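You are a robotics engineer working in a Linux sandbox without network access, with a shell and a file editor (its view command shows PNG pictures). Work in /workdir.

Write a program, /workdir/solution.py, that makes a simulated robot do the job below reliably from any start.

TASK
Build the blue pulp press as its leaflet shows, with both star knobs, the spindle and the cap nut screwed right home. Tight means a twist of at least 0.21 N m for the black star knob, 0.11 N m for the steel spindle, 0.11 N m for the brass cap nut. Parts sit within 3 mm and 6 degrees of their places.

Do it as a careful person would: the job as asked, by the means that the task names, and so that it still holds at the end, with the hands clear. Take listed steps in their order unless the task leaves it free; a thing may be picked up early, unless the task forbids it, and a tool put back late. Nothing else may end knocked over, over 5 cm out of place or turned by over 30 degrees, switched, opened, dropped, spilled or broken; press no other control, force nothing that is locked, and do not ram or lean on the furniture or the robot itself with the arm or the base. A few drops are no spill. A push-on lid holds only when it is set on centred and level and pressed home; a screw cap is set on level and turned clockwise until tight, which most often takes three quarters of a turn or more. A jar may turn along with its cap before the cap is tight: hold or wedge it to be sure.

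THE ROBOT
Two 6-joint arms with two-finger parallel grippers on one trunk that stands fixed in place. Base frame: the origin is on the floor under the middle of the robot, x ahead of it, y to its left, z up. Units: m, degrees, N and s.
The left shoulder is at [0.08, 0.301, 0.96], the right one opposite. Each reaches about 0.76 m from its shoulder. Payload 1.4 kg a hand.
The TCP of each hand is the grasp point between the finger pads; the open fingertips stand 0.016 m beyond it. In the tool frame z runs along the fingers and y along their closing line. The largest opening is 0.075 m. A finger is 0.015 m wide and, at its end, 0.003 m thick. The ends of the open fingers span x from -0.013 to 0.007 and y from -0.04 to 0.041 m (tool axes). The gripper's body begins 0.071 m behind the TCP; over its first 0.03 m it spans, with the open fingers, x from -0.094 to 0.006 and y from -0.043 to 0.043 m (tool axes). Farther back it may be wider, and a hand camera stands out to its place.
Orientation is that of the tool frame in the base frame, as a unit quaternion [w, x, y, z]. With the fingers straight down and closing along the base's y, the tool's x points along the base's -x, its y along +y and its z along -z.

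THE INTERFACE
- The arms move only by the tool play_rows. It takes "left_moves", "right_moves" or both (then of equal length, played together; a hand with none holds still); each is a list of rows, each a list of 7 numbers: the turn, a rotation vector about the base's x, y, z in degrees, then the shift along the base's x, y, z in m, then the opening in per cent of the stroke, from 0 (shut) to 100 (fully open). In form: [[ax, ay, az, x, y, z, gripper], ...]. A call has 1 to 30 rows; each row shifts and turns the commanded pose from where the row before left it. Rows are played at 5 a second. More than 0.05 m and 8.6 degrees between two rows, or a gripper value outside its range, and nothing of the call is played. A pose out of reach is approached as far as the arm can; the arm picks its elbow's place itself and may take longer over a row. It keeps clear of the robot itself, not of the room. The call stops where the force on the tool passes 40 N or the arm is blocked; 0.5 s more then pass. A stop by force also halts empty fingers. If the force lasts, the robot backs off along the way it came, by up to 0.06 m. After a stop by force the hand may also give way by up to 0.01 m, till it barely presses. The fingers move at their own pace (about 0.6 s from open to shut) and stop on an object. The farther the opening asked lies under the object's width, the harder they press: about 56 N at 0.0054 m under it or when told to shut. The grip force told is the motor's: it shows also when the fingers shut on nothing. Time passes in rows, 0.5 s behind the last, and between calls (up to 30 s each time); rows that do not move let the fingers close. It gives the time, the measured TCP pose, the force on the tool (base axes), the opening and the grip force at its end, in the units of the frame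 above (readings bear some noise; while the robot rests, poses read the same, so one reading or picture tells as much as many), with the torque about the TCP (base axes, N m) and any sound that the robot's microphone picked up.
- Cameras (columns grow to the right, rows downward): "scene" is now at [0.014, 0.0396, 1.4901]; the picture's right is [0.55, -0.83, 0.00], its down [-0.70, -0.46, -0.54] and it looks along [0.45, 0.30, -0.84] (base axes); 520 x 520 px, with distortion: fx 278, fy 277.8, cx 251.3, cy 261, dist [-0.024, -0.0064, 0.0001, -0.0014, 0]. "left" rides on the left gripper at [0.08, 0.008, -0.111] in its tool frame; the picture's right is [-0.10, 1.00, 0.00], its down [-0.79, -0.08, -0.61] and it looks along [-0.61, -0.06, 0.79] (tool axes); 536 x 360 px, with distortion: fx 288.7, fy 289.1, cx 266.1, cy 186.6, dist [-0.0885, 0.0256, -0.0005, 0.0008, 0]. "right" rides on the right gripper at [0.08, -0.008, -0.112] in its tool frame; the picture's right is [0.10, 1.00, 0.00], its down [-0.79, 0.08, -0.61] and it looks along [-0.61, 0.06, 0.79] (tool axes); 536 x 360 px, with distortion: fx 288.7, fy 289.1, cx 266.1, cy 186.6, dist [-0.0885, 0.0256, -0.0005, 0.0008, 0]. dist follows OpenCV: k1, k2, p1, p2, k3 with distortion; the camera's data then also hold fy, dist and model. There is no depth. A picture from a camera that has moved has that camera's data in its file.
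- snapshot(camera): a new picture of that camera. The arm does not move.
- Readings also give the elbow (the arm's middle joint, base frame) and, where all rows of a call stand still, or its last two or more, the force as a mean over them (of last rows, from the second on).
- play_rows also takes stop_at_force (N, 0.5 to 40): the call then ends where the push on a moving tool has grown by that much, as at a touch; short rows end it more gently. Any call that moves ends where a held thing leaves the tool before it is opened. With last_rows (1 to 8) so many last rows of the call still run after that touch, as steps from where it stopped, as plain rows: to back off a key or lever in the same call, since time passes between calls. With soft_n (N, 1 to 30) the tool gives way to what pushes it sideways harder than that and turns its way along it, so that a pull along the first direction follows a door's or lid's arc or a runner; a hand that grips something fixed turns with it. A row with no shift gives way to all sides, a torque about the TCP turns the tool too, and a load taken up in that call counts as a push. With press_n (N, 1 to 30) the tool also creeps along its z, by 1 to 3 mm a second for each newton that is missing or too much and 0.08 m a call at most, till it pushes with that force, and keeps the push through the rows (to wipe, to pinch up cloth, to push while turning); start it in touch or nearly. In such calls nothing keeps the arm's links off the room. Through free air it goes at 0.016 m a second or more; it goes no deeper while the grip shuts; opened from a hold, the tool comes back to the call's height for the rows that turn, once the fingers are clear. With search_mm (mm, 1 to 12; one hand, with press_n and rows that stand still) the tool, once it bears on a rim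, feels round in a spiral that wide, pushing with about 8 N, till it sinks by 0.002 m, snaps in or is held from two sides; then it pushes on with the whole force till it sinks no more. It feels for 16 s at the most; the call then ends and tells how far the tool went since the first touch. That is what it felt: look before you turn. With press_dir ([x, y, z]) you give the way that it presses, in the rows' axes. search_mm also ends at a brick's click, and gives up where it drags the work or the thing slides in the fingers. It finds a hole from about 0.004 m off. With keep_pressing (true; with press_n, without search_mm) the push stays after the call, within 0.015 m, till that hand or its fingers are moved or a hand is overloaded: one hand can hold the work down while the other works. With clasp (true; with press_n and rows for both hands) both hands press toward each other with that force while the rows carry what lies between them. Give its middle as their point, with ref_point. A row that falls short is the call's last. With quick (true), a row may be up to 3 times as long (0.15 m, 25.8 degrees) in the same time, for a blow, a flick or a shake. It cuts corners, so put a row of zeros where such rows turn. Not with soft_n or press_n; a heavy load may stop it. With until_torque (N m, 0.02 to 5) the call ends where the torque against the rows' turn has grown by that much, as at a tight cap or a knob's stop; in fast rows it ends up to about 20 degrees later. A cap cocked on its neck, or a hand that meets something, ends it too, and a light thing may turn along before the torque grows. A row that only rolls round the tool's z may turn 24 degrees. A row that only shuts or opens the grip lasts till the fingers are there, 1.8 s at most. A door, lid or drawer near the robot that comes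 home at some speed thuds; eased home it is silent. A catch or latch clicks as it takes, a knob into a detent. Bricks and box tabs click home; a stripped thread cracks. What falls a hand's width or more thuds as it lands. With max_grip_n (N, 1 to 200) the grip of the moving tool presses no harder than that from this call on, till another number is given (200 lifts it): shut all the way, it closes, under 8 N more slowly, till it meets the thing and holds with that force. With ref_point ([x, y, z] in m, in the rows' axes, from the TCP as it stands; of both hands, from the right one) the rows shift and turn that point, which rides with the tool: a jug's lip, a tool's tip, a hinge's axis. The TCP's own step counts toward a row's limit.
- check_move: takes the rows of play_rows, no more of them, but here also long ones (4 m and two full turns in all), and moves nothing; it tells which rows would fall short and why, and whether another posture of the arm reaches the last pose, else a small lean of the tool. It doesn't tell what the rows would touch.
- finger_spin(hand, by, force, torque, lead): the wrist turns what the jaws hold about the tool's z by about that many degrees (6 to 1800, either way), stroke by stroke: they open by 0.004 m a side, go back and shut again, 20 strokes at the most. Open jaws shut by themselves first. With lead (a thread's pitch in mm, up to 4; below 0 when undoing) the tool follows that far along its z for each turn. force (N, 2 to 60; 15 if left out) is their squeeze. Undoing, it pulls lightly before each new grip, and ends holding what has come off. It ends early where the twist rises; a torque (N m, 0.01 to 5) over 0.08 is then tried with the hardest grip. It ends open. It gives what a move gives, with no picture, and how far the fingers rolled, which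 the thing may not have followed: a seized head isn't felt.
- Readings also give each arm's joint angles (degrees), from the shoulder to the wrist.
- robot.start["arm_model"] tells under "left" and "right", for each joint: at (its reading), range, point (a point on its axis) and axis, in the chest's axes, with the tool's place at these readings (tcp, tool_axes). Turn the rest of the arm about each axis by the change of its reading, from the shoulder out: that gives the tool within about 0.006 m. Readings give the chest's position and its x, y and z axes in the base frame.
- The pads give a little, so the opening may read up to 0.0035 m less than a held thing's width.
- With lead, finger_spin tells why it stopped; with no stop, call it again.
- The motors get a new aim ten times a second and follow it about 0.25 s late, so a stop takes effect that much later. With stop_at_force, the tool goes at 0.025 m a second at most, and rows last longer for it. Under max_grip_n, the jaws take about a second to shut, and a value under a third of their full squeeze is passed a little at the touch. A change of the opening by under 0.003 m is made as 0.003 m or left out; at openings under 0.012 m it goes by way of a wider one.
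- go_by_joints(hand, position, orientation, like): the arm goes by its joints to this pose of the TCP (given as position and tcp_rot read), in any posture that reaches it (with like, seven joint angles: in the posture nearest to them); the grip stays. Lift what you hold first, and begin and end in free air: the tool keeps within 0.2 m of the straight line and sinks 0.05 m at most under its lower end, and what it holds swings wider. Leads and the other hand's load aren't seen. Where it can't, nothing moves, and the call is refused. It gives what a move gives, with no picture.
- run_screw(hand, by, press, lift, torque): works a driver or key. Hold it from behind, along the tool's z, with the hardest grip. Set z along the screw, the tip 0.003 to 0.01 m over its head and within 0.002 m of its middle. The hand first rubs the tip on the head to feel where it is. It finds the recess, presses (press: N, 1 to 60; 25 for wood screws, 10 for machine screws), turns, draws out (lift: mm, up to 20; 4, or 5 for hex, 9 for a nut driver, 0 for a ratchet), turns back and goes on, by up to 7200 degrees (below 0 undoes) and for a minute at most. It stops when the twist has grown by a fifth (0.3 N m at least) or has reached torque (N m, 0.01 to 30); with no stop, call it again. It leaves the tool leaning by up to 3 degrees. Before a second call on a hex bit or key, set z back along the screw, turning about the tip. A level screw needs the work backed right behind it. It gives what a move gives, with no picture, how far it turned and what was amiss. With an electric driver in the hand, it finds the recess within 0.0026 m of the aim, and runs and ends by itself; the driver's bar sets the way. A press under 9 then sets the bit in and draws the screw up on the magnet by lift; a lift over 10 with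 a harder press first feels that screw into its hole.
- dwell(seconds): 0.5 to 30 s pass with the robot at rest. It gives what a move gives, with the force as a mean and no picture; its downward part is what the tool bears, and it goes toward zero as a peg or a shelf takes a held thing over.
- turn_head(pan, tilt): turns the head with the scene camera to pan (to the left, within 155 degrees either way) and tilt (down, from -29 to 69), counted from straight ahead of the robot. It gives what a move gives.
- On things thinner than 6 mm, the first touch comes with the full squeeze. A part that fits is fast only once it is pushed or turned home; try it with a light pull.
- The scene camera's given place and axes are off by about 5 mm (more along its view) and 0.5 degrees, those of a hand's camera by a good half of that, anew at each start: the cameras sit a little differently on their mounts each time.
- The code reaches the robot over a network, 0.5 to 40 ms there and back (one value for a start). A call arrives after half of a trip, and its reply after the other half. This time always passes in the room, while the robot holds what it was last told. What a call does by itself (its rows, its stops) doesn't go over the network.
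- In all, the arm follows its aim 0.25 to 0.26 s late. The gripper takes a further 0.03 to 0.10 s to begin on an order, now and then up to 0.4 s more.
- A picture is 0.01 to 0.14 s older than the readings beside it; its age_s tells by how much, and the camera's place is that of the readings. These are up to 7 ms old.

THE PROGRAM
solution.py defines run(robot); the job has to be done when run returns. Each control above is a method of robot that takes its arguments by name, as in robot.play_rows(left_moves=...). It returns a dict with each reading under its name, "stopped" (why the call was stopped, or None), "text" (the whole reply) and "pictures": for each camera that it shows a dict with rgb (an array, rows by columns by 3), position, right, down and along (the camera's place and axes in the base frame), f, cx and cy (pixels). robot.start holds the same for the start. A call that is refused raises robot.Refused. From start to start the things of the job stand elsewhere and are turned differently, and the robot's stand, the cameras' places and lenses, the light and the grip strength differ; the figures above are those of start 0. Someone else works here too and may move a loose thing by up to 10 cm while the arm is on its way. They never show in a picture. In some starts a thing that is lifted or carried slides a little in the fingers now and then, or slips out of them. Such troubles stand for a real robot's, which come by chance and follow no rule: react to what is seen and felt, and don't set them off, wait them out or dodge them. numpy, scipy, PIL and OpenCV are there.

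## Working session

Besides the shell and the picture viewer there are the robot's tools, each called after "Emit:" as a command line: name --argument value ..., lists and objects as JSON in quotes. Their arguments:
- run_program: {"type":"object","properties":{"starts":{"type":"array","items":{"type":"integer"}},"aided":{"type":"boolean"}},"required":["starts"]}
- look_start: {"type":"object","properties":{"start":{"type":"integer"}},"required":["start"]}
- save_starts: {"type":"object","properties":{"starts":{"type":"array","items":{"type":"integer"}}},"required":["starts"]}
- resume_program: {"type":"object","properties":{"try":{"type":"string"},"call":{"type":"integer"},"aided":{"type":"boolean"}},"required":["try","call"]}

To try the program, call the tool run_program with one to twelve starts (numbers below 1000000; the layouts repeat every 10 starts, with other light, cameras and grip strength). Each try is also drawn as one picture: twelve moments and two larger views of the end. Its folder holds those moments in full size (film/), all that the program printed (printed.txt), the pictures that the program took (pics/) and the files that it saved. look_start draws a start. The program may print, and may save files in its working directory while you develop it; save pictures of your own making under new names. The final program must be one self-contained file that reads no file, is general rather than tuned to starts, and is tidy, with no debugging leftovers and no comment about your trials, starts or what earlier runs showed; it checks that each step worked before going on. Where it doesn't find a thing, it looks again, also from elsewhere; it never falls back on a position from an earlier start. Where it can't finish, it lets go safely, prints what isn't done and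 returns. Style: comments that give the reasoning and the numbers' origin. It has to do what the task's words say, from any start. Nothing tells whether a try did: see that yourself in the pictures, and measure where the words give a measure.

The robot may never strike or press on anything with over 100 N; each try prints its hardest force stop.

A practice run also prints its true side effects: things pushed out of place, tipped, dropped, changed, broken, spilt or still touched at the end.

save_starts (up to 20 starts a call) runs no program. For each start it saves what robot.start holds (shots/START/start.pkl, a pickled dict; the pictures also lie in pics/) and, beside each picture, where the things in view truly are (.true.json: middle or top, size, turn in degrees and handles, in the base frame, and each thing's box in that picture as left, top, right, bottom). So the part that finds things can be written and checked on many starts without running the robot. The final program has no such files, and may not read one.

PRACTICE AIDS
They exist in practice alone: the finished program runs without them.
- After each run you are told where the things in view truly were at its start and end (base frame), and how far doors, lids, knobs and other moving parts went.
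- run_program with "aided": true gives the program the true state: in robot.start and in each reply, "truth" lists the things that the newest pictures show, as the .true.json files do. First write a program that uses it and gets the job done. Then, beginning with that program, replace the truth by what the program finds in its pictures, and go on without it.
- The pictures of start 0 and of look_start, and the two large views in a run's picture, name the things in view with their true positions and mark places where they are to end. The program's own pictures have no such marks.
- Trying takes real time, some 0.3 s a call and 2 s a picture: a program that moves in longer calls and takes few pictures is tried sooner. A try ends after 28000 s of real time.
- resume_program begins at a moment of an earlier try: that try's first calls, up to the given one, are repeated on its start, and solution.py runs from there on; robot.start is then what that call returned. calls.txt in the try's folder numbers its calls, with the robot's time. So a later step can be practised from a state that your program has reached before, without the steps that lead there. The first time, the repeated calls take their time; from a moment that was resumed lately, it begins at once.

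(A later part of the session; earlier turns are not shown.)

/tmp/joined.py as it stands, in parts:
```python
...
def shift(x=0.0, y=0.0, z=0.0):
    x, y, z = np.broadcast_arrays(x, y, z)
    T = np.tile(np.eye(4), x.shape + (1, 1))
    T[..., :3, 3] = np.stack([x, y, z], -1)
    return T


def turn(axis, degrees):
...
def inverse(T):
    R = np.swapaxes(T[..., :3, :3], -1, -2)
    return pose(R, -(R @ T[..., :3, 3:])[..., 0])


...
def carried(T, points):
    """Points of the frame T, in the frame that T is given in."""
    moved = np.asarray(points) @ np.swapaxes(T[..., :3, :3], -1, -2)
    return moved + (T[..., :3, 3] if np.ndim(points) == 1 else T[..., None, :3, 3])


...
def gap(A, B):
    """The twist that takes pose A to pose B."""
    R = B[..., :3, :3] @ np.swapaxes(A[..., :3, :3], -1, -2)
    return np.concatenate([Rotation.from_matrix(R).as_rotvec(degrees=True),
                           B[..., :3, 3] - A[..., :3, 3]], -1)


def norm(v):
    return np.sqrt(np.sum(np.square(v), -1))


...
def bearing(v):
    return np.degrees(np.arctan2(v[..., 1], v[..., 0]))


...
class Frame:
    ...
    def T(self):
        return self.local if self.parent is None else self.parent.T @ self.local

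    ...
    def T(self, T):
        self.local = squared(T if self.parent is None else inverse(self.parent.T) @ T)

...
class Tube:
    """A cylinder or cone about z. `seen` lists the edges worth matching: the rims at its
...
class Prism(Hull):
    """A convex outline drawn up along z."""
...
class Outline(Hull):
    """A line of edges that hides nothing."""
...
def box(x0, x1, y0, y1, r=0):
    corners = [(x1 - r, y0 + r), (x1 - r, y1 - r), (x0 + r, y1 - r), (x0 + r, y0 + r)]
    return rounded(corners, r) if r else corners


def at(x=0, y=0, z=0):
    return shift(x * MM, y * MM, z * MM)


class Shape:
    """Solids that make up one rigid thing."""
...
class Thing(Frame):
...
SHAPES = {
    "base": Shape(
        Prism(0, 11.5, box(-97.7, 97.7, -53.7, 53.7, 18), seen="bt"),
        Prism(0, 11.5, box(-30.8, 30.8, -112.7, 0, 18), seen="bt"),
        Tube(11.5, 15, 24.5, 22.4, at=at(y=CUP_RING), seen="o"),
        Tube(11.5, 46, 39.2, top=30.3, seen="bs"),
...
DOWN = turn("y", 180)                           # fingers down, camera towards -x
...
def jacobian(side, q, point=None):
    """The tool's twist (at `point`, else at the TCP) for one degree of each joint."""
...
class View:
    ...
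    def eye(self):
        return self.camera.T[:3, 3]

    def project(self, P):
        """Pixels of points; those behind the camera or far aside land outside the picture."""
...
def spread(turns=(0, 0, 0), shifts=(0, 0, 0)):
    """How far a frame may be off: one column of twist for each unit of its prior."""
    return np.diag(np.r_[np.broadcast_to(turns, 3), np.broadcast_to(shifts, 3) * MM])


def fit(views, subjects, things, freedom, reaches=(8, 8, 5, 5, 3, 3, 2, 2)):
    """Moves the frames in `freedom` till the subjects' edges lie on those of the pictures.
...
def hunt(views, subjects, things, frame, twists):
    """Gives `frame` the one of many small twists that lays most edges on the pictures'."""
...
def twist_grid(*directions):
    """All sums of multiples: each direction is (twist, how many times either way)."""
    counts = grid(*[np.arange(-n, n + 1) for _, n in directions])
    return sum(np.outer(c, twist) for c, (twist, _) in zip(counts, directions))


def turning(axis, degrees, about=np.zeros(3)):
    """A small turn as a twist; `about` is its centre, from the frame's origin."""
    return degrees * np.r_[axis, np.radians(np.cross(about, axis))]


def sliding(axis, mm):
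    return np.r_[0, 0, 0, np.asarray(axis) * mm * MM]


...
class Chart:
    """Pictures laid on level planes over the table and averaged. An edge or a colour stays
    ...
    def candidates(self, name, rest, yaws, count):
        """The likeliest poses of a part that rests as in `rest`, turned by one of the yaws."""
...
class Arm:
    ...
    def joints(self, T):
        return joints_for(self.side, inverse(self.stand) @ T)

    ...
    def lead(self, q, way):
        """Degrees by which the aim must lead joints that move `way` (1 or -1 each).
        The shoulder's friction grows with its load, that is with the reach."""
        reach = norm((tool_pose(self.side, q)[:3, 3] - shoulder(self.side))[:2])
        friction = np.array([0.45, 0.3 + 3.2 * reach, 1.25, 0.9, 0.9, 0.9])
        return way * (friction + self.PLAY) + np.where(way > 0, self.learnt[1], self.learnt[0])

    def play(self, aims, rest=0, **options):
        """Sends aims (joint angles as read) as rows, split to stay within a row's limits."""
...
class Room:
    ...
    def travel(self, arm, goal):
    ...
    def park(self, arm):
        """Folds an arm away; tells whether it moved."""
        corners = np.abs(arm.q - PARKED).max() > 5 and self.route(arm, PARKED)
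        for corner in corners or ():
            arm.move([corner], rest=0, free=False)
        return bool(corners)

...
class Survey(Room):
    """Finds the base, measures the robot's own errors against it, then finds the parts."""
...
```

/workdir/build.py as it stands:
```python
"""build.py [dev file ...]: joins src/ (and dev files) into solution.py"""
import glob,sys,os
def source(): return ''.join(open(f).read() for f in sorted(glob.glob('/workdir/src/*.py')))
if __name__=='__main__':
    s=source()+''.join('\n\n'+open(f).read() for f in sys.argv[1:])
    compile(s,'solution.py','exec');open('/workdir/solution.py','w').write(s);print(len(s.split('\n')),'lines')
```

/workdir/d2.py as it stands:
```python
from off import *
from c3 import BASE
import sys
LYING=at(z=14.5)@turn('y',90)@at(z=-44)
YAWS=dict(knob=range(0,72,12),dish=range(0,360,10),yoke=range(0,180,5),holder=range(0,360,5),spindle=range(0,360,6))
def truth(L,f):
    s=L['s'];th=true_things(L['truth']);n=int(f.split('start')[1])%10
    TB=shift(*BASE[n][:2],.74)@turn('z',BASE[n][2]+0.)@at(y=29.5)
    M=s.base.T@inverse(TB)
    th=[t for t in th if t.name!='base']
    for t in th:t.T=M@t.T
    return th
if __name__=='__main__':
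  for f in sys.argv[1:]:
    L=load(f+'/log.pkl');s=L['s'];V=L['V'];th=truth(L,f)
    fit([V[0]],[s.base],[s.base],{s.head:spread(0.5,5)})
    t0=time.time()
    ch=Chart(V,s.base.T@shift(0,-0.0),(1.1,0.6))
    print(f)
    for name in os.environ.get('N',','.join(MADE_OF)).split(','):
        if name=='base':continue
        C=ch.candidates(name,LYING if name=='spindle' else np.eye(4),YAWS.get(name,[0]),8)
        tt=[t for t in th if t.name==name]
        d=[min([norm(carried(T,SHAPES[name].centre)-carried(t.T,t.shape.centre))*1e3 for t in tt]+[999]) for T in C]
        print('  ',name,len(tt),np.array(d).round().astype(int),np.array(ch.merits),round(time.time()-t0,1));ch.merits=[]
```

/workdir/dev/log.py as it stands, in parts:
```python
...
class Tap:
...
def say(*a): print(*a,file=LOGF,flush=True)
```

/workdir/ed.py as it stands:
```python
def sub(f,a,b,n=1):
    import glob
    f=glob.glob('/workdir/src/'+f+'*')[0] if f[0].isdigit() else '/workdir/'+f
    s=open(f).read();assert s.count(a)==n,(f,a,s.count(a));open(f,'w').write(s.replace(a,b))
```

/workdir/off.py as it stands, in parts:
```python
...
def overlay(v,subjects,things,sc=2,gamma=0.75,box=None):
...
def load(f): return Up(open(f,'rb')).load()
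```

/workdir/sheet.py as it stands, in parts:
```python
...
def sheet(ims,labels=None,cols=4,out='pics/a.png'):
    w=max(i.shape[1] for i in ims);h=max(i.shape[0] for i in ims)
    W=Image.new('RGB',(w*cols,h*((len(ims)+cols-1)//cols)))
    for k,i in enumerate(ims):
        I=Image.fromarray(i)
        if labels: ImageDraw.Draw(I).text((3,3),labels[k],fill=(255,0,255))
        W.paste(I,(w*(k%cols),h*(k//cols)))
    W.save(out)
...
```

View /workdir/pics/a.png

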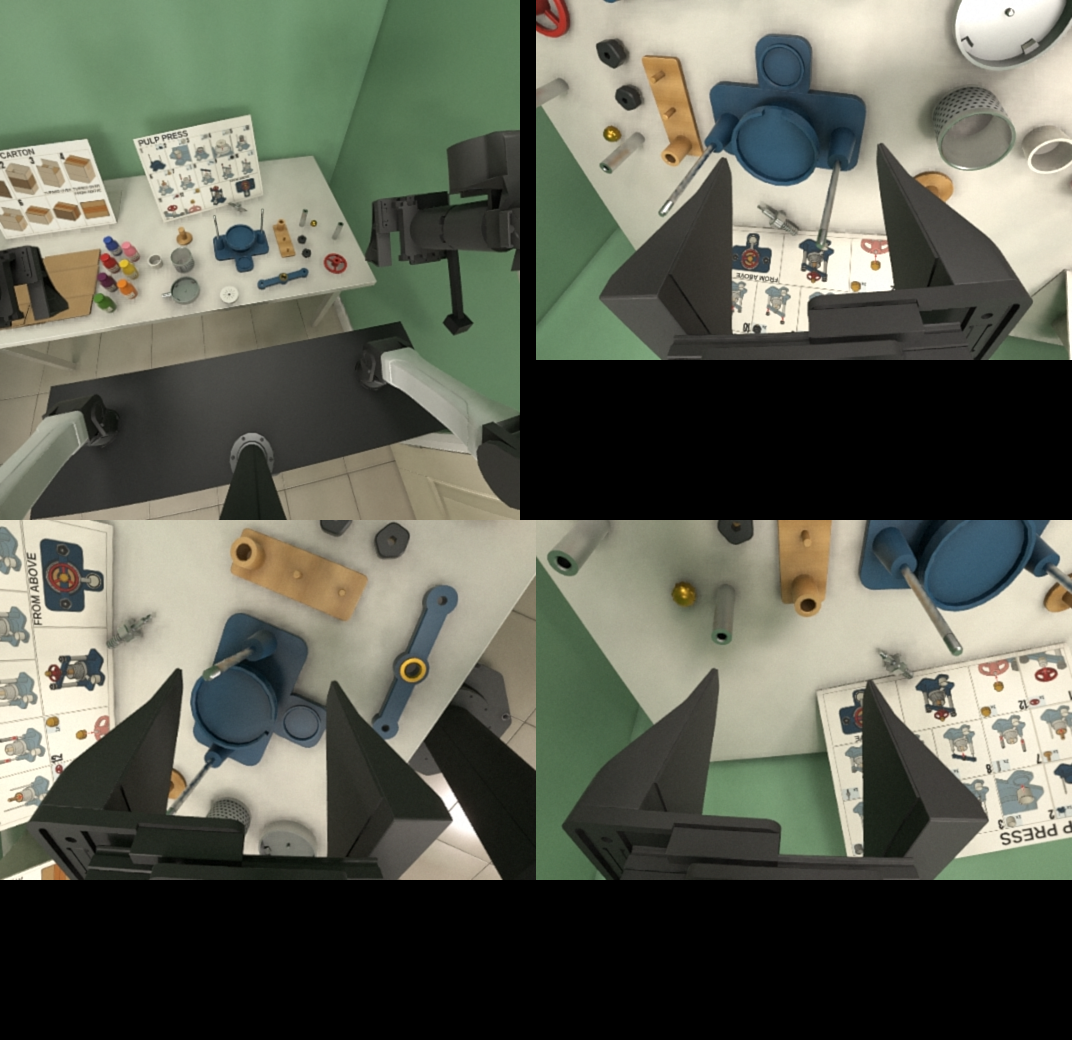

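```bash
cd /workdir; cat > d6.py <<'E'
from d2 import *
L=load('runs/011_start12/log.pkl');s=L['s'];V=L['V'];fit([V[0]],[s.base],[s.base],{s.head:spread(0.5,5)})
def back(v,uv,z):
    r=least_squares(lambda p:v.project(np.r_[p,z])-uv,[.7,0]);return np.r_[r.x,z]
B=inverse(s.base.T)
c=[carried(B,back(V[0],uv,s.table+z)) for uv,z in(((163,222),0),((266,201),0),((135,126),.265),((251,116),.265))];print(np.array(c)*1e3)
def board(w,h,l,z0=0): return Shape(Prism(-1,0,box(-w/2,w/2,0,h),at=at(z=z0)@turn('x',l),seen='t'))
m=(c[0]+c[1])/2;T=s.base.T@shift(*m)@turn('z',bearing(c[1]-c[0]));w=norm(c[1]-c[0])*1e3;u=(c[2]+c[3])/2-m;h=norm(u)*1e3;l=np.degrees(np.arcsin(u[2]/norm(u)));print(w,h,l)
x=np.array([w,h,l,0]);th=truth(L,'start12')+[s.base]
def score(x,T,re=(4,3,2)):
    t=Thing('l',board(*x),T);f=fit(V,[t],th,{t:spread((0,0,2),(5,5,0))},re)[0][t];return f,t
best,t=score(x,T,(8,8,5,3,2))
for st in (4,2,1):
  for it in range(2):
    for i in range(4):
        for sg in(-1,1):
            y=x.copy();y[i]+=sg*st*(.5 if i==2 else 1);f,t2=score(y,t.T)
            if f>best:best,t,x=f,t2,y
  print(x,best,(B@t.T)[:3,3],flush=True)
sheet([overlay(V[i],[t],th,1) for i in (0,3,7,16)],None,2)
E
python3 d6.py
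```

```text
[[-282.34  167.97    0.  ]
 [ 142.28  205.79    0.  ]
 [-304.85  394.15  265.  ]
 [ 111.28  380.1   265.  ]]
426.3012023493939 333.22644927598805 52.679347696396256
[426.3  333.23  52.68   4.  ] 0.599296157115624 [-0.07  0.2   0.  ]
[426.3  331.23  52.68   6.  ] 0.6196836960949359 [-0.07  0.2   0.  ]
[426.3  330.23  52.68   6.  ] 0.6394340432731623 [-0.07  0.2   0.  ]
```

View /workdir/pics/a.png

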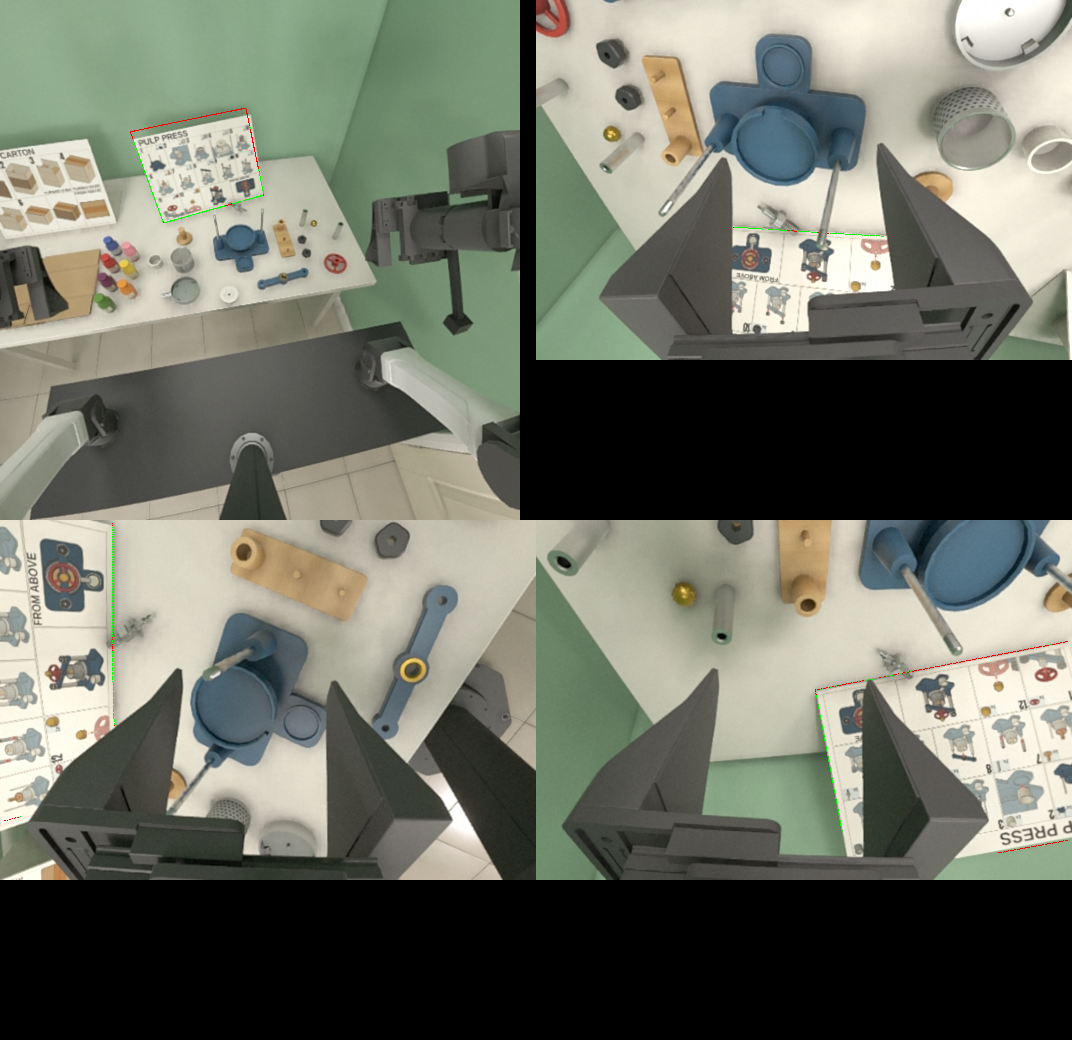

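```bash
cd /workdir; cat >> d6.py <<'E'
R=[]
for w in(420,430):
  for h in range(290,335,7):
    for l in range(44,66,3):
        t1=Thing('l',board(w,h,l,5),t.T);f=fit([V[i] for i in(0,3,7,15,16)],[t1],th,{t1:spread((0,0,2),(5,5,0))},(6,4,2))[0][t1];R.append((f,w,h,l))
R.sort();print(R[-4:]);x=np.array([*R[-1][1:],5.]);best,t=score(x,t.T,(8,5,3,2))
for st in (3,1.5,1):
  for it in range(2):
    for i in range(4):
        for sg in(-1,1):
            y=x.copy();y[i]+=sg*st*(.5 if i==2 else 1);f,t2=score(y,t.T)
            if f>best:best,t,x=f,t2,y
  print(x,best,(B@t.T)[:3,3],flush=True)
E
sed -i 's/^for st in (4,2,1)/for st in ()/' d6.py; python3 d6.py
```

```text
[[-282.34  167.97    0.  ]
 [ 142.28  205.79    0.  ]
 [-304.85  394.15  265.  ]
 [ 111.28  380.1   265.  ]]
426.3012023493939 333.22644927598805 52.679347696396256
[(np.float64(0.8004401333328836), 420, 304, 59), (np.float64(0.8020338488309946), 420, 304, 65), (np.float64(0.8058899645915008), 430, 318, 44), (np.float64(0.8138131885130752), 430, 311, 47)]
[424.  311.   48.5   8. ] 0.6041019475496984 [-0.07  0.2   0.  ]
[424.  311.   48.5   6.5] 0.6157112184380021 [-0.07  0.2   0.  ]
[425.  311.   48.5   6.5] 0.6158004050236641 [-0.07  0.2   0.  ]
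```

```bash
cd /workdir; cat > e.py <<'E'
from ed import sub
sub('20','''        *[Tube(7.5, 30, 3.5, at=at(y=y), seen="") for y in (-4, -54)]),
''','''        *[Tube(7.5, 30, 3.5, at=at(y=y), seen="") for y in (-4, -54)]),
    "leaflet": Shape(
        Prism(-8, 0, box(-213, 213, -5, 320), at=at(z=6) @ turn("x", 56), seen=""),
        Outline([(-213, 100, 0), (-213, 0, 0), (213, 0, 0), (213, 100, 0)],
                at=at(z=6) @ turn("x", 52))),
''')
E
python3 e.py; cat > d7.py <<'E'
from d2 import *
for f in sys.argv[1:]:
    L=load(f+'/log.pkl');s=L['s'];V=L['V'];th=truth(L,f)
    fit([V[0]],[s.base],[s.base],{s.head:spread(0.5,5)})
    t0=time.time()
    lf=Thing('leaflet',SHAPES['leaflet'],s.base.T@shift(0,0.2));x,y,z=s.base.T[:3,:3].T;K=[s.base,lf]
    hunt(V,[lf],K,lf,twist_grid((sliding(y,3),25),(turning(z,.7),20)))
    hunt(V,[lf],K,lf,twist_grid((sliding(lf.T[:3,0],2),100),(sliding(y,2),2)))
    fo=fit(V,[lf],K,{lf:spread((0,0,1),(5,5,0))},(4,3,2))[0][lf]
    print(f,'leaflet %.2f'%fo,gap(s.base.T,lf.T)[2].round(1),(inverse(s.base.T)@lf.T)[:2,3])
    for names in(['yoke','holder','ram','nut','wheel','knob','dish','basket','disc'],['cup','pillar'],['spindle']):
        ch=Chart(V,s.base.T,(0.9,0.48),[k for k in K if k.name!='holder']);o=''
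        for name in names:
            n=1+(name in('knob','pillar'))
            C=ch.candidates(name,LYING if name=='spindle' else np.eye(4),YAWS.get(name,[0]),n+1)
            tt=[t for t in th if t.name==name]
            for T,m in zip(C,ch.merits):
                d=min([norm(carried(T,SHAPES[name].centre)-carried(t.T,t.shape.centre))*1e3 for t in tt]+[999])
                o+=' %s%.2f'%(name[:4]+':' if T is C[0] else '',m)+('' if d<8 else '(%d)'%d)
            K+=[Thing(name,SHAPES[name],T) for T in C[:n]];ch.merits=[]
        print(o,end='')
    print(' t%.0f'%(time.time()-t0))
E
python3 d7.py runs/011_start1[02879] runs/010_start[13456]
```

```text
runs/011_start10 leaflet 0.79 4.9 [0.11 0.18]
 yoke:0.66 0.22(110) hold:0.66 0.33(49) ram:0.65 0.28(398) nut:0.54 0.28 whee:0.67 0.19(22) knob:0.58 0.57 0.23(9) dish:0.68 0.36(473) bask:0.53 0.22(274) disc:0.64 0.31(248) cup:0.83 0.35(112) pill:0.58 0.51 0.21(151) spin:0.62(10) 0.55(279) t15
runs/011_start12 leaflet 0.77 10.8 [-0.07  0.2 ]
 yoke:0.63 0.24(78) hold:0.70 0.37(52) ram:0.59 0.36(382) nut:0.59 0.36(11) whee:0.65 0.15(24) knob:0.60 0.59 0.32(11) dish:0.63 0.42(531) bask:0.63 0.25(194) disc:0.54 0.28(143) cup:0.85 0.26(88) pill:0.40 0.34 0.22(212) spin:0.68(16) 0.56(40) t15
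runs/011_start17 leaflet 0.76 -0.6 [0.1  0.14]
 yoke:0.60 0.23(78) hold:0.68 0.30(47) ram:0.57 0.36(443) nut:0.59 0.39 whee:0.72 0.11(25) knob:0.64 0.62 0.34(13) dish:0.69 0.53(525) bask:0.63 0.28(500) disc:0.66 0.25(389) cup:0.77 0.21(204) pill:0.47 0.23 0.21(84) spin:0.70(205) 0.64(228) t16
runs/011_start18 leaflet 0.83 -4.2 [-0.03  0.2 ]
 yoke:0.57 0.23(78) hold:0.64 0.32(47) ram:0.53 0.32(521) nut:0.57 0.52(715) whee:0.59 0.14(23) knob:0.61 0.60 0.28(8) dish:0.63 0.37(591) bask:0.66 0.30(613) disc:0.54 0.27(135) cup:0.86 0.24(226) pill:0.54 0.52 0.22(418) spin:0.60(9) 0.58(31) t17
runs/011_start19 leaflet 0.77 6.4 [-0.07  0.18]
 yoke:0.57 0.23(78) hold:0.52 0.26(48) ram:0.50 0.28(487) nut:0.57 0.47(658) whee:0.57 0.19(22) knob:0.55 0.50 0.38(9) dish:0.71 0.29(150) bask:0.63 0.19(403) disc:0.47 0.34(279) cup:0.86 0.20(413) pill:0.32 0.31 0.20(205) spin:0.71(8) 0.55(632) t16
runs/010_start1 leaflet 0.77 5.0 [-0.05  0.18]
 yoke:0.64 0.22(79) hold:0.64 0.34(52) ram:0.51 0.33(421) nut:0.59 0.29(9) whee:0.62 0.16(22) knob:0.62 0.52 0.26(12) dish:0.51 0.40(615) bask:0.61 0.31(543) disc:0.46 0.30(279) cup:0.75 0.29(163) pill:0.34 0.31 0.22(400) spin:0.61 0.58(27) t17
runs/010_start3 leaflet 0.83 -0.2 [0.   0.14]
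 yoke:0.59 0.25(77) hold:0.55 0.25(61) ram:0.60 0.37(503) nut:0.60 0.43 whee:0.60 0.11(24) knob:0.65 0.63 0.28(13) dish:0.68 0.37(538) bask:0.66 0.33(468) disc:0.64 0.29(339) cup:0.86 0.29(502) pill:0.54 0.28(100) 0.22 spin:0.58(229) 0.52(38) t16
runs/010_start4 leaflet 0.85 1.1 [0.02 0.21]
 yoke:0.63(10) 0.25(79) hold:0.65(8) 0.32(58) ram:0.42(12) 0.34(345) nut:0.41(11) 0.24(19) whee:0.57 0.12(31) knob:0.58(8) 0.49(8) 0.24(20) dish:0.62 0.37(609) bask:0.65(8) 0.21(204) disc:0.51(8) 0.24(144) cup:0.64(9) 0.21(211) pill:0.39(8) 0.29 0.20(689) spin:0.56(659) 0.55 t16
runs/010_start5 leaflet 0.77 5.1 [0.06 0.2 ]
 yoke:0.60 0.26(79) hold:0.67 0.36(50) ram:0.58 0.31(457) nut:0.59 0.36 whee:0.68 0.15(22) knob:0.68 0.62 0.30(10) dish:0.67 0.47(511) bask:0.64 0.32(534) disc:0.63 0.27(151) cup:0.76 0.32(171) pill:0.59 0.49 0.22(538) spin:0.62(634) 0.57(675) t17
runs/010_start6 leaflet 0.74 0.5 [-0.07  0.18]
 yoke:0.61 0.23(75) hold:0.65 0.32(48) ram:0.54 0.34(493) nut:0.47 0.28 whee:0.60 0.14(18) knob:0.55 0.52 0.21(13) dish:0.62(30) 0.34(642) bask:0.61 0.29(526) disc:0.57 0.25(115) cup:0.83 0.30(253) pill:0.26 0.21(39) 0.19(86) spin:0.62(10) 0.60(631) t16
```

```bash
cd /workdir; cat > dev/t_settle.py <<'E'
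def run(robot):
    R=Tap(robot);s=Survey(R)
    for a in s.arms:s.park(a)
    a=s.arms[1];rng=np.random.default_rng(int(abs(robot.start['left_position'][0])*1e4))
    for r,tilt,z in((0.5,35,0.97),(0.4,20,0.96)):
        T=shift(0.06+r*0.9,-0.3+r*0.43,z)@turn('z',25.)@turn('y',-tilt*1.)@DOWN
        g0=a.joints(T);s.travel(a,g0)
        for B,n,rest in((1.0,2,3),(1.0,5,3),(2.0,3,3),(0.6,1,3)):
            extra=np.zeros(6);o=[]
            for k in range(7):
                g=g0+rng.uniform(-.3,.3,6)
                ld=a.lead(g,np.ones(6))-a.learnt[1]
                back=g-B-ld;aim=g+ld+extra
                a.play([back]*3+list(np.linspace(g-B+ld+extra,aim,n+1)[1:]),rest)
                e=a.reading-g;extra-=e*(1 if k==0 else .6);o.append(e)
            a.play([],5);o=np.array(o)
            say(r,B,n,'first',o[0],'rms',np.sqrt((o[2:]**2).mean(0)),'extra',extra,'drift',a.reading-g-e)
            if B==1 and n==2:say(o)
E
python3 build.py dev/log.py dev/t_settle.py
```

```text
1351 lines
```

Emit:
run_program --starts '[4,11]' --aided true

```text
start 4: the program ran to its end; ended at 169 s after 68 calls; force stops 0; side effects: none; picture: runs/012_start4/film.png
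truly, at the start (base frame, m): white drip cup middle [0.674, 0.211, 0.756], turned 176.0 degrees; steel juice dish middle [0.354, 0.253, 0.751], turned -7.0 degrees; white drain disc middle [0.393, 0.135, 0.747], turned -108.0 degrees; steel press basket middle [0.499, 0.167, 0.77], turned -115.0 degrees; wooden ram middle [0.623, 0.124, 0.77], turned -59.0 degrees; steel pillar middle [0.375, -0.267, 0.78], turned -172.0 degrees; steel pillar middle [0.54, -0.283, 0.78], turned 89.0 degrees; blue yoke middle [0.353, -0.122, 0.751], turned -93.0 degrees; red hand wheel middle [0.378, -0.354, 0.752], turned 112.0 degrees; black star knob middle [0.467, -0.241, 0.75], turned -179.0 degrees; steel spindle middle [0.628, -0.234, 0.755], turned 86.0 degrees; brass cap nut middle [0.634, -0.331, 0.75], turned -14.0 degrees; green bottle middle [0.346, 0.424, 0.78], turned -110.0 degrees; orange bottle middle [0.382, 0.36, 0.78], turned -103.0 degrees; purple bottle middle [0.418, 0.424, 0.78], turned -96.0 degrees; brown carton right bottom flap middle [0.368, 0.55, 0.744], turned to -0.0 degrees (shut 90.0, open 0.0)
truly, at the end (base frame, m): white drip cup middle [0.674, 0.211, 0.756], turned 176.0 degrees; steel juice dish middle [0.354, 0.253, 0.751], turned -7.0 degrees; white drain disc middle [0.393, 0.135, 0.747], turned -108.0 degrees; steel press basket middle [0.499, 0.167, 0.77], turned -115.0 degrees; wooden ram middle [0.623, 0.124, 0.77], turned -59.0 degrees; steel pillar middle [0.375, -0.267, 0.78], turned -172.0 degrees; steel pillar middle [0.54, -0.283, 0.78], turned 89.0 degrees; blue yoke middle [0.353, -0.122, 0.751], turned -93.0 degrees; red hand wheel middle [0.378, -0.354, 0.752], turned 112.0 degrees; black star knob middle [0.467, -0.241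, 0.75], turned -179.0 degrees; black star knob middle [0.573, -0.385, 0.75], turned -144.0 degrees; steel spindle middle [0.628, -0.234, 0.755], turned 86.0 degrees; brass cap nut middle [0.634, -0.331, 0.75], turned -14.0 degrees; blue press base middle [0.481, -0.02, 0.828], turned -90.0 degrees; wooden parts holder middle [0.505, -0.18, 0.763], turned -90.0 degrees; orange bottle middle [0.382, 0.36, 0.78], turned -103.0 degrees
truly, parts that move: brown carton right bottom flap turns from 90 (shut) to 0 (open) degrees: -0 at the start, -0 to -0 on the way, -0 at the end

start 11: the program ran to its end; ended at 172 s after 68 calls; force stops 0; side effects: none; picture: runs/012_start11/film.png
truly, at the start (base frame, m): white drip cup middle [0.524, 0.176, 0.756], turned -126.0 degrees; steel juice dish middle [0.348, 0.139, 0.751], turned -38.0 degrees; white drain disc middle [0.341, -0.029, 0.747], turned -80.0 degrees; steel press basket middle [0.488, 0.05, 0.77], turned -118.0 degrees; wooden ram middle [0.61, 0.119, 0.77], turned 91.0 degrees; steel pillar middle [0.632, -0.111, 0.78], turned 50.0 degrees; steel pillar middle [0.669, -0.431, 0.78], turned -2.0 degrees; blue yoke middle [0.32, -0.203, 0.751], turned 100.0 degrees; red hand wheel middle [0.376, -0.469, 0.752], turned -169.0 degrees; black star knob middle [0.388, -0.346, 0.75], turned -22.0 degrees; black star knob middle [0.617, -0.459, 0.75], turned -128.0 degrees; steel spindle middle [0.615, -0.276, 0.755], turned 53.0 degrees; brass cap nut middle [0.52, -0.344, 0.75], turned -54.0 degrees; orange bottle middle [0.382, 0.26, 0.78], turned -103.0 degrees; yellow bottle middle [0.454, 0.26, 0.78], turned -89.0 degrees; wooden parts holder middle [0.511, -0.273, 0.763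], turned -91.0 degrees
truly, at the end (base frame, m): white drip cup middle [0.524, 0.176, 0.756], turned -126.0 degrees; steel juice dish middle [0.348, 0.139, 0.751], turned -38.0 degrees; white drain disc middle [0.341, -0.029, 0.747], turned -80.0 degrees; steel press basket middle [0.488, 0.05, 0.77], turned -118.0 degrees; wooden ram middle [0.61, 0.119, 0.77], turned 91.0 degrees; steel pillar middle [0.632, -0.111, 0.78], turned 50.0 degrees; steel pillar middle [0.669, -0.431, 0.78], turned -2.0 degrees; blue yoke middle [0.32, -0.203, 0.751], turned 100.0 degrees; red hand wheel middle [0.376, -0.469, 0.752], turned -169.0 degrees; black star knob middle [0.388, -0.346, 0.75], turned -22.0 degrees; black star knob middle [0.617, -0.459, 0.75], turned -128.0 degrees; steel spindle middle [0.615, -0.276, 0.755], turned 53.0 degrees; brass cap nut middle [0.52, -0.344, 0.75], turned -54.0 degrees; blue press base middle [0.481, -0.12, 0.828], turned -90.0 degrees; wooden parts holder middle [0.511, -0.273, 0.763], turned -91.0 degrees; green bottle middle [0.346, 0.324, 0.78], turned -110.0 degrees
```

```bash
cd /workdir; cat runs/012_start*/dev.txt
```

```text
0.5 1.0 2 first [0.28 1.04 0.12 0.38 0.14 0.1 ] rms [0.12 0.29 0.44 0.35 0.14 0.21] extra [-0.18 -0.86 -0.5   0.06 -0.21 -0.09] drift [ 0.01 -0.04  0.13 -0.09  0.01  0.01]
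[[ 0.28  1.04  0.12  0.38  0.14  0.1 ]
 [ 0.18 -0.63  0.66 -0.43  0.53  0.22]
 [-0.13 -0.33  0.74 -0.54 -0.11 -0.36]
 [ 0.11  0.48 -0.47  0.43 -0.03  0.21]
 [-0.2  -0.09  0.02 -0.24 -0.28 -0.19]
 [-0.09  0.26 -0.43  0.24 -0.07  0.13]
 [-0.02  0.01  0.1  -0.18  0.09 -0.03]]
0.5 1.0 5 first [ 0.1   0.4   0.91 -0.45  0.27  0.09] rms [0.12 0.18 0.33 0.11 0.17 0.1 ] extra [-0.18 -0.67 -0.53  0.2  -0.41 -0.3 ] drift [ 0.02  0.1  -0.06  0.17 -0.04  0.03]
0.5 2.0 3 first [ 0.37  0.84  0.82 -0.23  0.51  0.34] rms [0.07 0.18 0.43 0.18 0.08 0.17] extra [-0.18 -0.51 -0.89  0.25 -0.35 -0.27] drift [ 0.02 -0.01  0.09 -0.07  0.01  0.01]
0.5 0.6 1 first [ 0.38  0.66  1.01 -0.33  0.26  0.36] rms [0.17 0.41 0.57 0.56 0.2  0.09] extra [-0.04 -0.83 -0.45 -0.19 -0.18 -0.2 ] drift [ 0.02 -0.01  0.09 -0.07  0.01  0.01]
0.4 1.0 2 first [ 0.34  0.64  0.67 -0.06  0.37  0.54] rms [0.16 0.24 0.52 0.43 0.11 0.16] extra [-0.13 -0.58 -0.8   0.09 -0.35 -0.29] drift [ 0.05  0.09 -0.1   0.14  0.1   0.03]
[[ 0.34  0.64  0.67 -0.06  0.37  0.54]
 [ 0.03 -0.05 -0.12 -0.04 -0.04 -0.07]
 [ 0.01 -0.16  0.47 -0.39  0.11 -0.31]
 [-0.34  0.3  -0.94  0.77 -0.05 -0.13]
 [ 0.01 -0.34  0.34  0.14 -0.16  0.13]
 [-0.09  0.23  0.17 -0.17  0.14 -0.01]
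 [ 0.03 -0.08  0.3  -0.35 -0.02 -0.03]]
0.4 1.0 5 first [ 0.19  0.55  1.13 -0.18  0.42  0.08] rms [0.13 0.19 0.17 0.23 0.16 0.18] extra [-0.21 -0.37 -0.95  0.2  -0.36 -0.16] drift [ 0.01 -0.04  0.1  -0.06  0.    0.01]
0.4 2.0 3 first [ 0.2  -0.03  1.22 -0.27  0.48  0.12] rms [0.08 0.34 0.37 0.3  0.17 0.08] extra [-0.15  0.04 -1.45  0.52 -0.34 -0.16] drift [ 0.01  0.11 -0.13  0.14 -0.02  0.04]
0.4 0.6 1 first [ 0.16  0.14  1.68 -0.39  0.41  0.22] rms [0.07 0.28 0.33 0.26 0.17 0.12] extra [-0.16 -0.58 -0.87  0.35 -0.24 -0.13] drift [ 0.03 -0.01  0.08 -0.05  0.01  0.05]
0.5 1.0 2 first [0.44 0.73 0.79 0.03 0.24 0.3 ] rms [0.1  0.32 0.55 0.32 0.13 0.23] extra [-0.33 -0.95 -0.48 -0.01 -0.18 -0.31] drift [ 0.04  0.14 -0.2   0.23  0.11  0.03]
[[ 0.44  0.73  0.79  0.03  0.24  0.3 ]
 [ 0.07  0.06 -0.38  0.17 -0.12  0.13]
 [-0.03  0.28 -0.28  0.04  0.03  0.17]
 [-0.04 -0.46  1.04 -0.62 -0.08  0.  ]
 [-0.14  0.04 -0.09 -0.08 -0.13 -0.32]
 [-0.14  0.47 -0.47  0.32 -0.03 -0.24]
 [ 0.11 -0.01 -0.33  0.15  0.23  0.28]]
0.5 1.0 5 first [ 0.17  0.66  0.67 -0.2  -0.07  0.19] rms [0.07 0.19 0.27 0.15 0.11 0.22] extra [-0.28 -0.64 -0.56 -0.01 -0.26 -0.49] drift [ 0.01 -0.04  0.13 -0.09  0.01  0.01]
0.5 2.0 3 first [0.16 1.21 0.02 0.41 0.01 0.08] rms [0.07 0.2  0.31 0.15 0.09 0.17] extra [-0.37 -0.74 -0.57 -0.11 -0.26 -0.47] drift [-0.02 -0.02  0.12  0.   -0.04 -0.01]
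0.5 0.6 1 first [ 0.21  1.14  0.81 -0.02  0.14  0.3 ] rms [0.09 0.4  0.6  0.42 0.14 0.06] extra [-0.38 -0.8  -0.81  0.32 -0.23 -0.48] drift [-0.   -0.05  0.15 -0.1  -0.   -0.  ]
0.4 1.0 2 first [ 0.26  0.8   0.65  0.08 -0.09  0.35] rms [0.14 0.19 0.27 0.31 0.14 0.21] extra [-0.38 -0.84 -0.4  -0.22 -0.25 -0.41] drift [ 0.02 -0.03  0.09 -0.05 -0.01 -0.09]
[[ 0.26  0.8   0.65  0.08 -0.09  0.35]
 [-0.03 -0.01 -0.28  0.12  0.16 -0.21]
 [-0.18 -0.1   0.19 -0.36 -0.09 -0.12]
 [ 0.02  0.04 -0.05  0.04  0.14 -0.22]
 [ 0.23 -0.25  0.08  0.06  0.24  0.15]
 [ 0.09  0.32 -0.53  0.56  0.04  0.31]
 [ 0.07  0.07  0.17 -0.18  0.09  0.19]]
0.4 1.0 5 first [ 0.2   0.5   0.65 -0.04 -0.02  0.17] rms [0.1  0.17 0.31 0.18 0.16 0.22] extra [-0.28 -0.57 -0.49 -0.01 -0.15 -0.34] drift [ 0.01  0.07 -0.07  0.11 -0.04 -0.1 ]
0.4 2.0 3 first [ 0.07  0.72  0.59 -0.28 -0.12  0.05] rms [0.15 0.3  0.38 0.31 0.27 0.19] extra [-0.25 -0.61 -0.78  0.13 -0.05 -0.18] drift [ 0.02 -0.01  0.06 -0.05  0.01  0.02]
0.4 0.6 1 first [0.22 0.68 0.52 0.18 0.17 0.33] rms [0.13 0.33 0.45 0.37 0.05 0.22] extra [-0.22 -0.87 -0.36 -0.44 -0.12 -0.12] drift [ 0.01 -0.04  0.1  -0.06  0.    0.01]
```

```bash
cd /workdir; cat > dev/t_settle.py <<'E'
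def run(robot):
    R=Tap(robot);s=Survey(R)
    for a in s.arms:s.park(a)
    a=s.arms[1]
    r,tilt,z=0.5,35,0.97
    T=shift(0.06+r*0.9,-0.3+r*0.43,z)@turn('z',25.)@turn('y',-tilt*1.)@DOWN
    g=a.joints(T);s.travel(a,g);J=jacobian(a.side,g)[3:]*1e3
    ld=a.lead(g,np.ones(6))-a.learnt[1]-np.array([.25,.6,.6,0,.25,.3])
    def go(extra,m=np.ones(6),B=1.5,n=5):
        aim=g+ld+extra
        a.play([np.where(m,g-B-ld,aim)]*3+list(np.linspace(aim-B*m,aim,n+1)[1:]),3)
        say(extra,'|',a.reading-g,'|',np.delete(R.last['right_joint angles'],2)-g,'|',(J@(a.reading-g)).round(1))
    E=np.eye(6)
    say('same')
    for k in range(6):go(0*g)
    say('j3')
    for k in range(7):go(E[2]*.1*k)
    say('wrist only, same')
    go(0*g);m=np.array([0,0,0,1,1,0])
    for k in range(5):go(0*g,m)
    say('wrist sweep')
    for k in range(8):go(m*.1*k,m)
    say('creep')
    go(0*g)
    for k in range(14):
        a.play([g+ld+np.array([1,0,0,1,1,1])*.1*(k+1)],3);say(k,a.reading-g,np.delete(R.last['right_joint angles'],2)-g,(J@(a.reading-g)).round(1))
E
python3 build.py dev/log.py dev/t_settle.py
```

```text
1359 lines
```

Emit:
run_program --starts '[4]' --aided true

```text
start 4: the program ran to its end; ended at 108 s after 45 calls; force stops 0; side effects: none; picture: runs/013_start4/film.png
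truly, at the start (base frame, m): white drip cup middle [0.674, 0.211, 0.756], turned 176.0 degrees; steel juice dish middle [0.354, 0.253, 0.751], turned -7.0 degrees; white drain disc middle [0.393, 0.135, 0.747], turned -108.0 degrees; steel press basket middle [0.499, 0.167, 0.77], turned -115.0 degrees; wooden ram middle [0.623, 0.124, 0.77], turned -59.0 degrees; steel pillar middle [0.375, -0.267, 0.78], turned -172.0 degrees; steel pillar middle [0.54, -0.283, 0.78], turned 89.0 degrees; blue yoke middle [0.353, -0.122, 0.751], turned -93.0 degrees; red hand wheel middle [0.378, -0.354, 0.752], turned 112.0 degrees; black star knob middle [0.467, -0.241, 0.75], turned -179.0 degrees; steel spindle middle [0.628, -0.234, 0.755], turned 86.0 degrees; brass cap nut middle [0.634, -0.331, 0.75], turned -14.0 degrees; green bottle middle [0.346, 0.424, 0.78], turned -110.0 degrees; orange bottle middle [0.382, 0.36, 0.78], turned -103.0 degrees; purple bottle middle [0.418, 0.424, 0.78], turned -96.0 degrees; brown carton right bottom flap middle [0.368, 0.55, 0.744], turned to -0.0 degrees (shut 90.0, open 0.0)
truly, at the end (base frame, m): white drip cup middle [0.674, 0.211, 0.756], turned 176.0 degrees; steel juice dish middle [0.354, 0.253, 0.751], turned -7.0 degrees; white drain disc middle [0.393, 0.135, 0.747], turned -108.0 degrees; steel press basket middle [0.499, 0.167, 0.77], turned -115.0 degrees; wooden ram middle [0.623, 0.124, 0.77], turned -59.0 degrees; steel pillar middle [0.375, -0.267, 0.78], turned -172.0 degrees; steel pillar middle [0.54, -0.283, 0.78], turned 89.0 degrees; blue yoke middle [0.353, -0.122, 0.751], turned -93.0 degrees; red hand wheel middle [0.378, -0.354, 0.752], turned 112.0 degrees; black star knob middle [0.467, -0.241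, 0.75], turned -179.0 degrees; black star knob middle [0.573, -0.385, 0.75], turned -144.0 degrees; steel spindle middle [0.628, -0.234, 0.755], turned 86.0 degrees; brass cap nut middle [0.634, -0.331, 0.75], turned -14.0 degrees; blue press base middle [0.481, -0.02, 0.828], turned -90.0 degrees; wooden parts holder middle [0.505, -0.18, 0.763], turned -90.0 degrees; leaflet middle [0.815, -0.039, 0.873], turned -89.0 degrees
truly, parts that move: brown carton right bottom flap turns from 90 (shut) to 0 (open) degrees: -0 at the start, -0 to -0 on the way, -0 at the end
```

```bash
cd /workdir; cat runs/013_start*/dev.txt
```

```text
same
[0. 0. 0. 0. 0. 0.] | [-0.02 -0.02 -0.07 -0.03 -0.33  0.02] | [-0.01 -0.09 -0.01 -0.1  -0.35  0.  ] | [0.  0.9 0.6]
[0. 0. 0. 0. 0. 0.] | [-0.08  0.23 -0.14 -0.1  -0.39 -0.03] | [-0.01  0.21 -0.11 -0.1  -0.35  0.1 ] | [ 0.7  0.8 -0.9]
[0. 0. 0. 0. 0. 0.] | [-0.09  0.42 -0.22  0.3  -0.27 -0.05] | [-0.11  0.41 -0.31  0.3  -0.25  0.1 ] | [-0.2 -0.1 -2.7]
[0. 0. 0. 0. 0. 0.] | [-0.01  0.07  0.4  -0.08 -0.17  0.11] | [-0.01  0.11  0.39 -0.1  -0.15  0.1 ] | [-1.3 -0.1 -2.9]
[0. 0. 0. 0. 0. 0.] | [-0.13  0.42 -0.17  0.4  -0.32 -0.05] | [-0.11  0.31 -0.11  0.3  -0.25 -0.1 ] | [-0.6 -0.6 -3.1]
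[0. 0. 0. 0. 0. 0.] | [-0.02  0.26 -0.19  0.18 -0.23  0.24] | [-0.01  0.21 -0.21  0.2  -0.25  0.2 ] | [-0.2  0.6 -1.3]
j3
[0. 0. 0. 0. 0. 0.] | [-0.14  0.18 -0.37  0.33 -0.27  0.14] | [-0.11  0.11 -0.31  0.2  -0.25  0.1 ] | [ 0.3 -0.2  0.2]
[0.  0.  0.1 0.  0.  0. ] | [-0.15 -0.05  0.32  0.1  -0.39 -0.07] | [-0.21  0.01  0.19  0.2  -0.45 -0.1 ] | [-1.4 -0.9 -1.7]
[0.  0.  0.2 0.  0.  0. ] | [-0.   -0.01  0.43 -0.11 -0.07 -0.02] | [-0.01  0.01  0.39 -0.   -0.15 -0.1 ] | [-1.2 -0.4 -2.4]
[0.  0.  0.3 0.  0.  0. ] | [-0.32  0.2  -0.07  0.47 -0.49 -0.06] | [-0.31  0.11  0.09  0.4  -0.45  0.  ] | [-0.8 -1.9 -2.1]
[0.  0.  0.4 0.  0.  0. ] | [-0.12 -0.03  0.55 -0.14 -0.2   0.14] | [-0.11  0.01  0.49 -0.   -0.25  0.1 ] | [-1.3 -1.  -2.9]
[0.  0.  0.5 0.  0.  0. ] | [-0.08  0.13  0.18  0.19 -0.27 -0.04] | [-0.11  0.11  0.19  0.2  -0.35  0.  ] | [-1.3 -0.6 -2.5]
[0.  0.  0.6 0.  0.  0. ] | [-0.18  0.14 -0.08  0.69 -0.4  -0.19] | [-0.11  0.01  0.09  0.5  -0.35 -0.2 ] | [-1.9 -1.5 -1.9]
wrist only, same
[0. 0. 0. 0. 0. 0.] | [-0.2  -0.34  0.09  0.1  -0.51  0.  ] | [-0.21 -0.29 -0.01  0.2  -0.45  0.  ] | [-0.6 -0.6  2.1]
[0. 0. 0. 0. 0. 0.] | [-0.09  0.11  0.1   0.4  -0.37  0.12] | [-0.11  0.11  0.09  0.4  -0.45  0.1 ] | [-1.9 -0.5 -2.2]
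[0. 0. 0. 0. 0. 0.] | [-0.03  0.13  0.15  0.27 -0.09  0.1 ] | [-0.01  0.11  0.19  0.2  -0.15  0.1 ] | [-1.5 -0.6 -2.5]
[0. 0. 0. 0. 0. 0.] | [-0.03  0.14  0.25  0.32 -0.35  0.18] | [-0.01  0.21  0.19  0.4  -0.35  0.1 ] | [-2.4 -0.1 -3.3]
[0. 0. 0. 0. 0. 0.] | [-0.02  0.46  0.16  0.21 -0.41  0.09] | [-0.01  0.41  0.19  0.2  -0.45  0.1 ] | [-1.7  0.4 -5.2]
[0. 0. 0. 0. 0. 0.] | [-0.02  0.41  0.26  0.21 -0.26  0.19] | [-0.01  0.41  0.19  0.3  -0.15  0.1 ] | [-1.9 -0.1 -5.4]
wrist sweep
[0. 0. 0. 0. 0. 0.] | [ 0.03  0.5   0.13  0.36 -0.29  0.13] | [-0.01  0.51  0.19  0.4  -0.35  0.1 ] | [-2.2  0.3 -5.6]
[0.  0.  0.  0.1 0.1 0. ] | [ 0.01  0.45  0.29  0.44 -0.46  0.16] | [-0.01  0.51  0.29  0.5  -0.45  0.1 ] | [-3.2  0.2 -6.3]
[0.  0.  0.  0.2 0.2 0. ] | [ 0.04  0.47  0.3   0.3  -0.42  0.17] | [ 0.09  0.51  0.29  0.3  -0.35  0.2 ] | [-2.8  0.5 -6.3]
[0.  0.  0.  0.3 0.3 0. ] | [ 0.07  0.51  0.26  0.48 -0.1   0.12] | [ 0.09  0.51  0.29  0.4  -0.15  0.1 ] | [-3.  -0.3 -6.7]
[0.  0.  0.  0.4 0.4 0. ] | [0.05 0.5  0.35 0.46 0.03 0.19] | [0.09 0.51 0.29 0.5  0.05 0.1 ] | [-2.9 -0.9 -7.1]
[0.  0.  0.  0.5 0.5 0. ] | [0.11 0.56 0.3  0.45 0.03 0.13] | [ 0.09  0.51  0.29  0.4  -0.05  0.2 ] | [-2.9 -0.4 -7.3]
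[0.  0.  0.  0.6 0.6 0. ] | [ 0.06  0.48  0.53  0.62 -0.07  0.12] | [0.09 0.61 0.29 0.8  0.05 0.2 ] | [-4.3 -1.2 -8.4]
[0.  0.  0.  0.7 0.7 0. ] | [0.09 0.53 0.44 0.47 0.14 0.21] | [0.09 0.61 0.39 0.5  0.25 0.2 ] | [-3.3 -1.  -8. ]
creep
[0. 0. 0. 0. 0. 0.] | [-0.13  0.34 -0.51  0.4  -0.36 -0.08] | [-0.11  0.31 -0.41  0.4  -0.35 -0.1 ] | [ 0.5  0.1 -0.4]
0 [-0.12  0.32 -0.41  0.32 -0.36 -0.08] [-0.11  0.31 -0.41  0.4  -0.35 -0.1 ] [ 0.4  0.1 -0.7]
1 [-0.06  0.37 -0.18  0.42 -0.28 -0.01] [-0.11  0.31 -0.11  0.3  -0.35 -0.1 ] [-0.9 -0.1 -2.7]
2 [ 0.13  0.45 -0.18  0.59 -0.25  0.08] [ 0.09  0.31  0.09  0.3  -0.25  0.  ] [-2.2  1.1 -3.7]
3 [0.18 0.31 0.12 0.33 0.01 0.39] [ 0.19  0.31  0.19  0.3  -0.05  0.4 ] [-2.3  0.9 -3.9]
4 [0.28 0.3  0.2  0.25 0.06 0.48] [0.29 0.31 0.19 0.3  0.05 0.5 ] [-2.7  1.6 -4.2]
5 [ 0.49  0.57 -0.    1.45  0.17  0.39] [0.49 0.51 0.09 1.3  0.15 0.4 ] [-6.7  1.3 -7.3]
6 [0.51 0.56 0.04 1.42 0.18 0.4 ] [0.49 0.51 0.09 1.4  0.15 0.4 ] [-6.8  1.4 -7.4]
7 [0.64 0.51 0.11 1.4  0.25 0.51] [0.59 0.51 0.19 1.3  0.25 0.5 ] [-7.4  2.2 -7.4]
8 [0.64 0.49 0.18 1.35 0.25 0.52] [0.59 0.51 0.19 1.3  0.25 0.5 ] [-7.5  2.2 -7.6]
9 [0.91 0.46 0.25 1.31 0.85 0.98] [0.89 0.51 0.19 1.3  0.75 1.  ] [-8.   3.  -7.6]
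10 [0.9  0.5  0.16 1.46 0.81 0.98] [0.89 0.51 0.19 1.4  0.85 1.  ] [-8.2  2.9 -7.8]
11 [0.98 0.47 0.29 1.35 0.86 1.05] [0.99 0.51 0.29 1.3  0.85 1.1 ] [-8.6  3.5 -8.2]
12 [1.04 0.45 0.37 1.3  0.89 1.11] [1.09 0.51 0.29 1.4  0.85 1.1 ] [-8.9  3.9 -8.4]
13 [1.15 0.63 0.12 1.98 0.9  1.13] [1.19 0.51 0.19 1.9  0.95 1.2 ] [-10.8   4.   -9.4]
```

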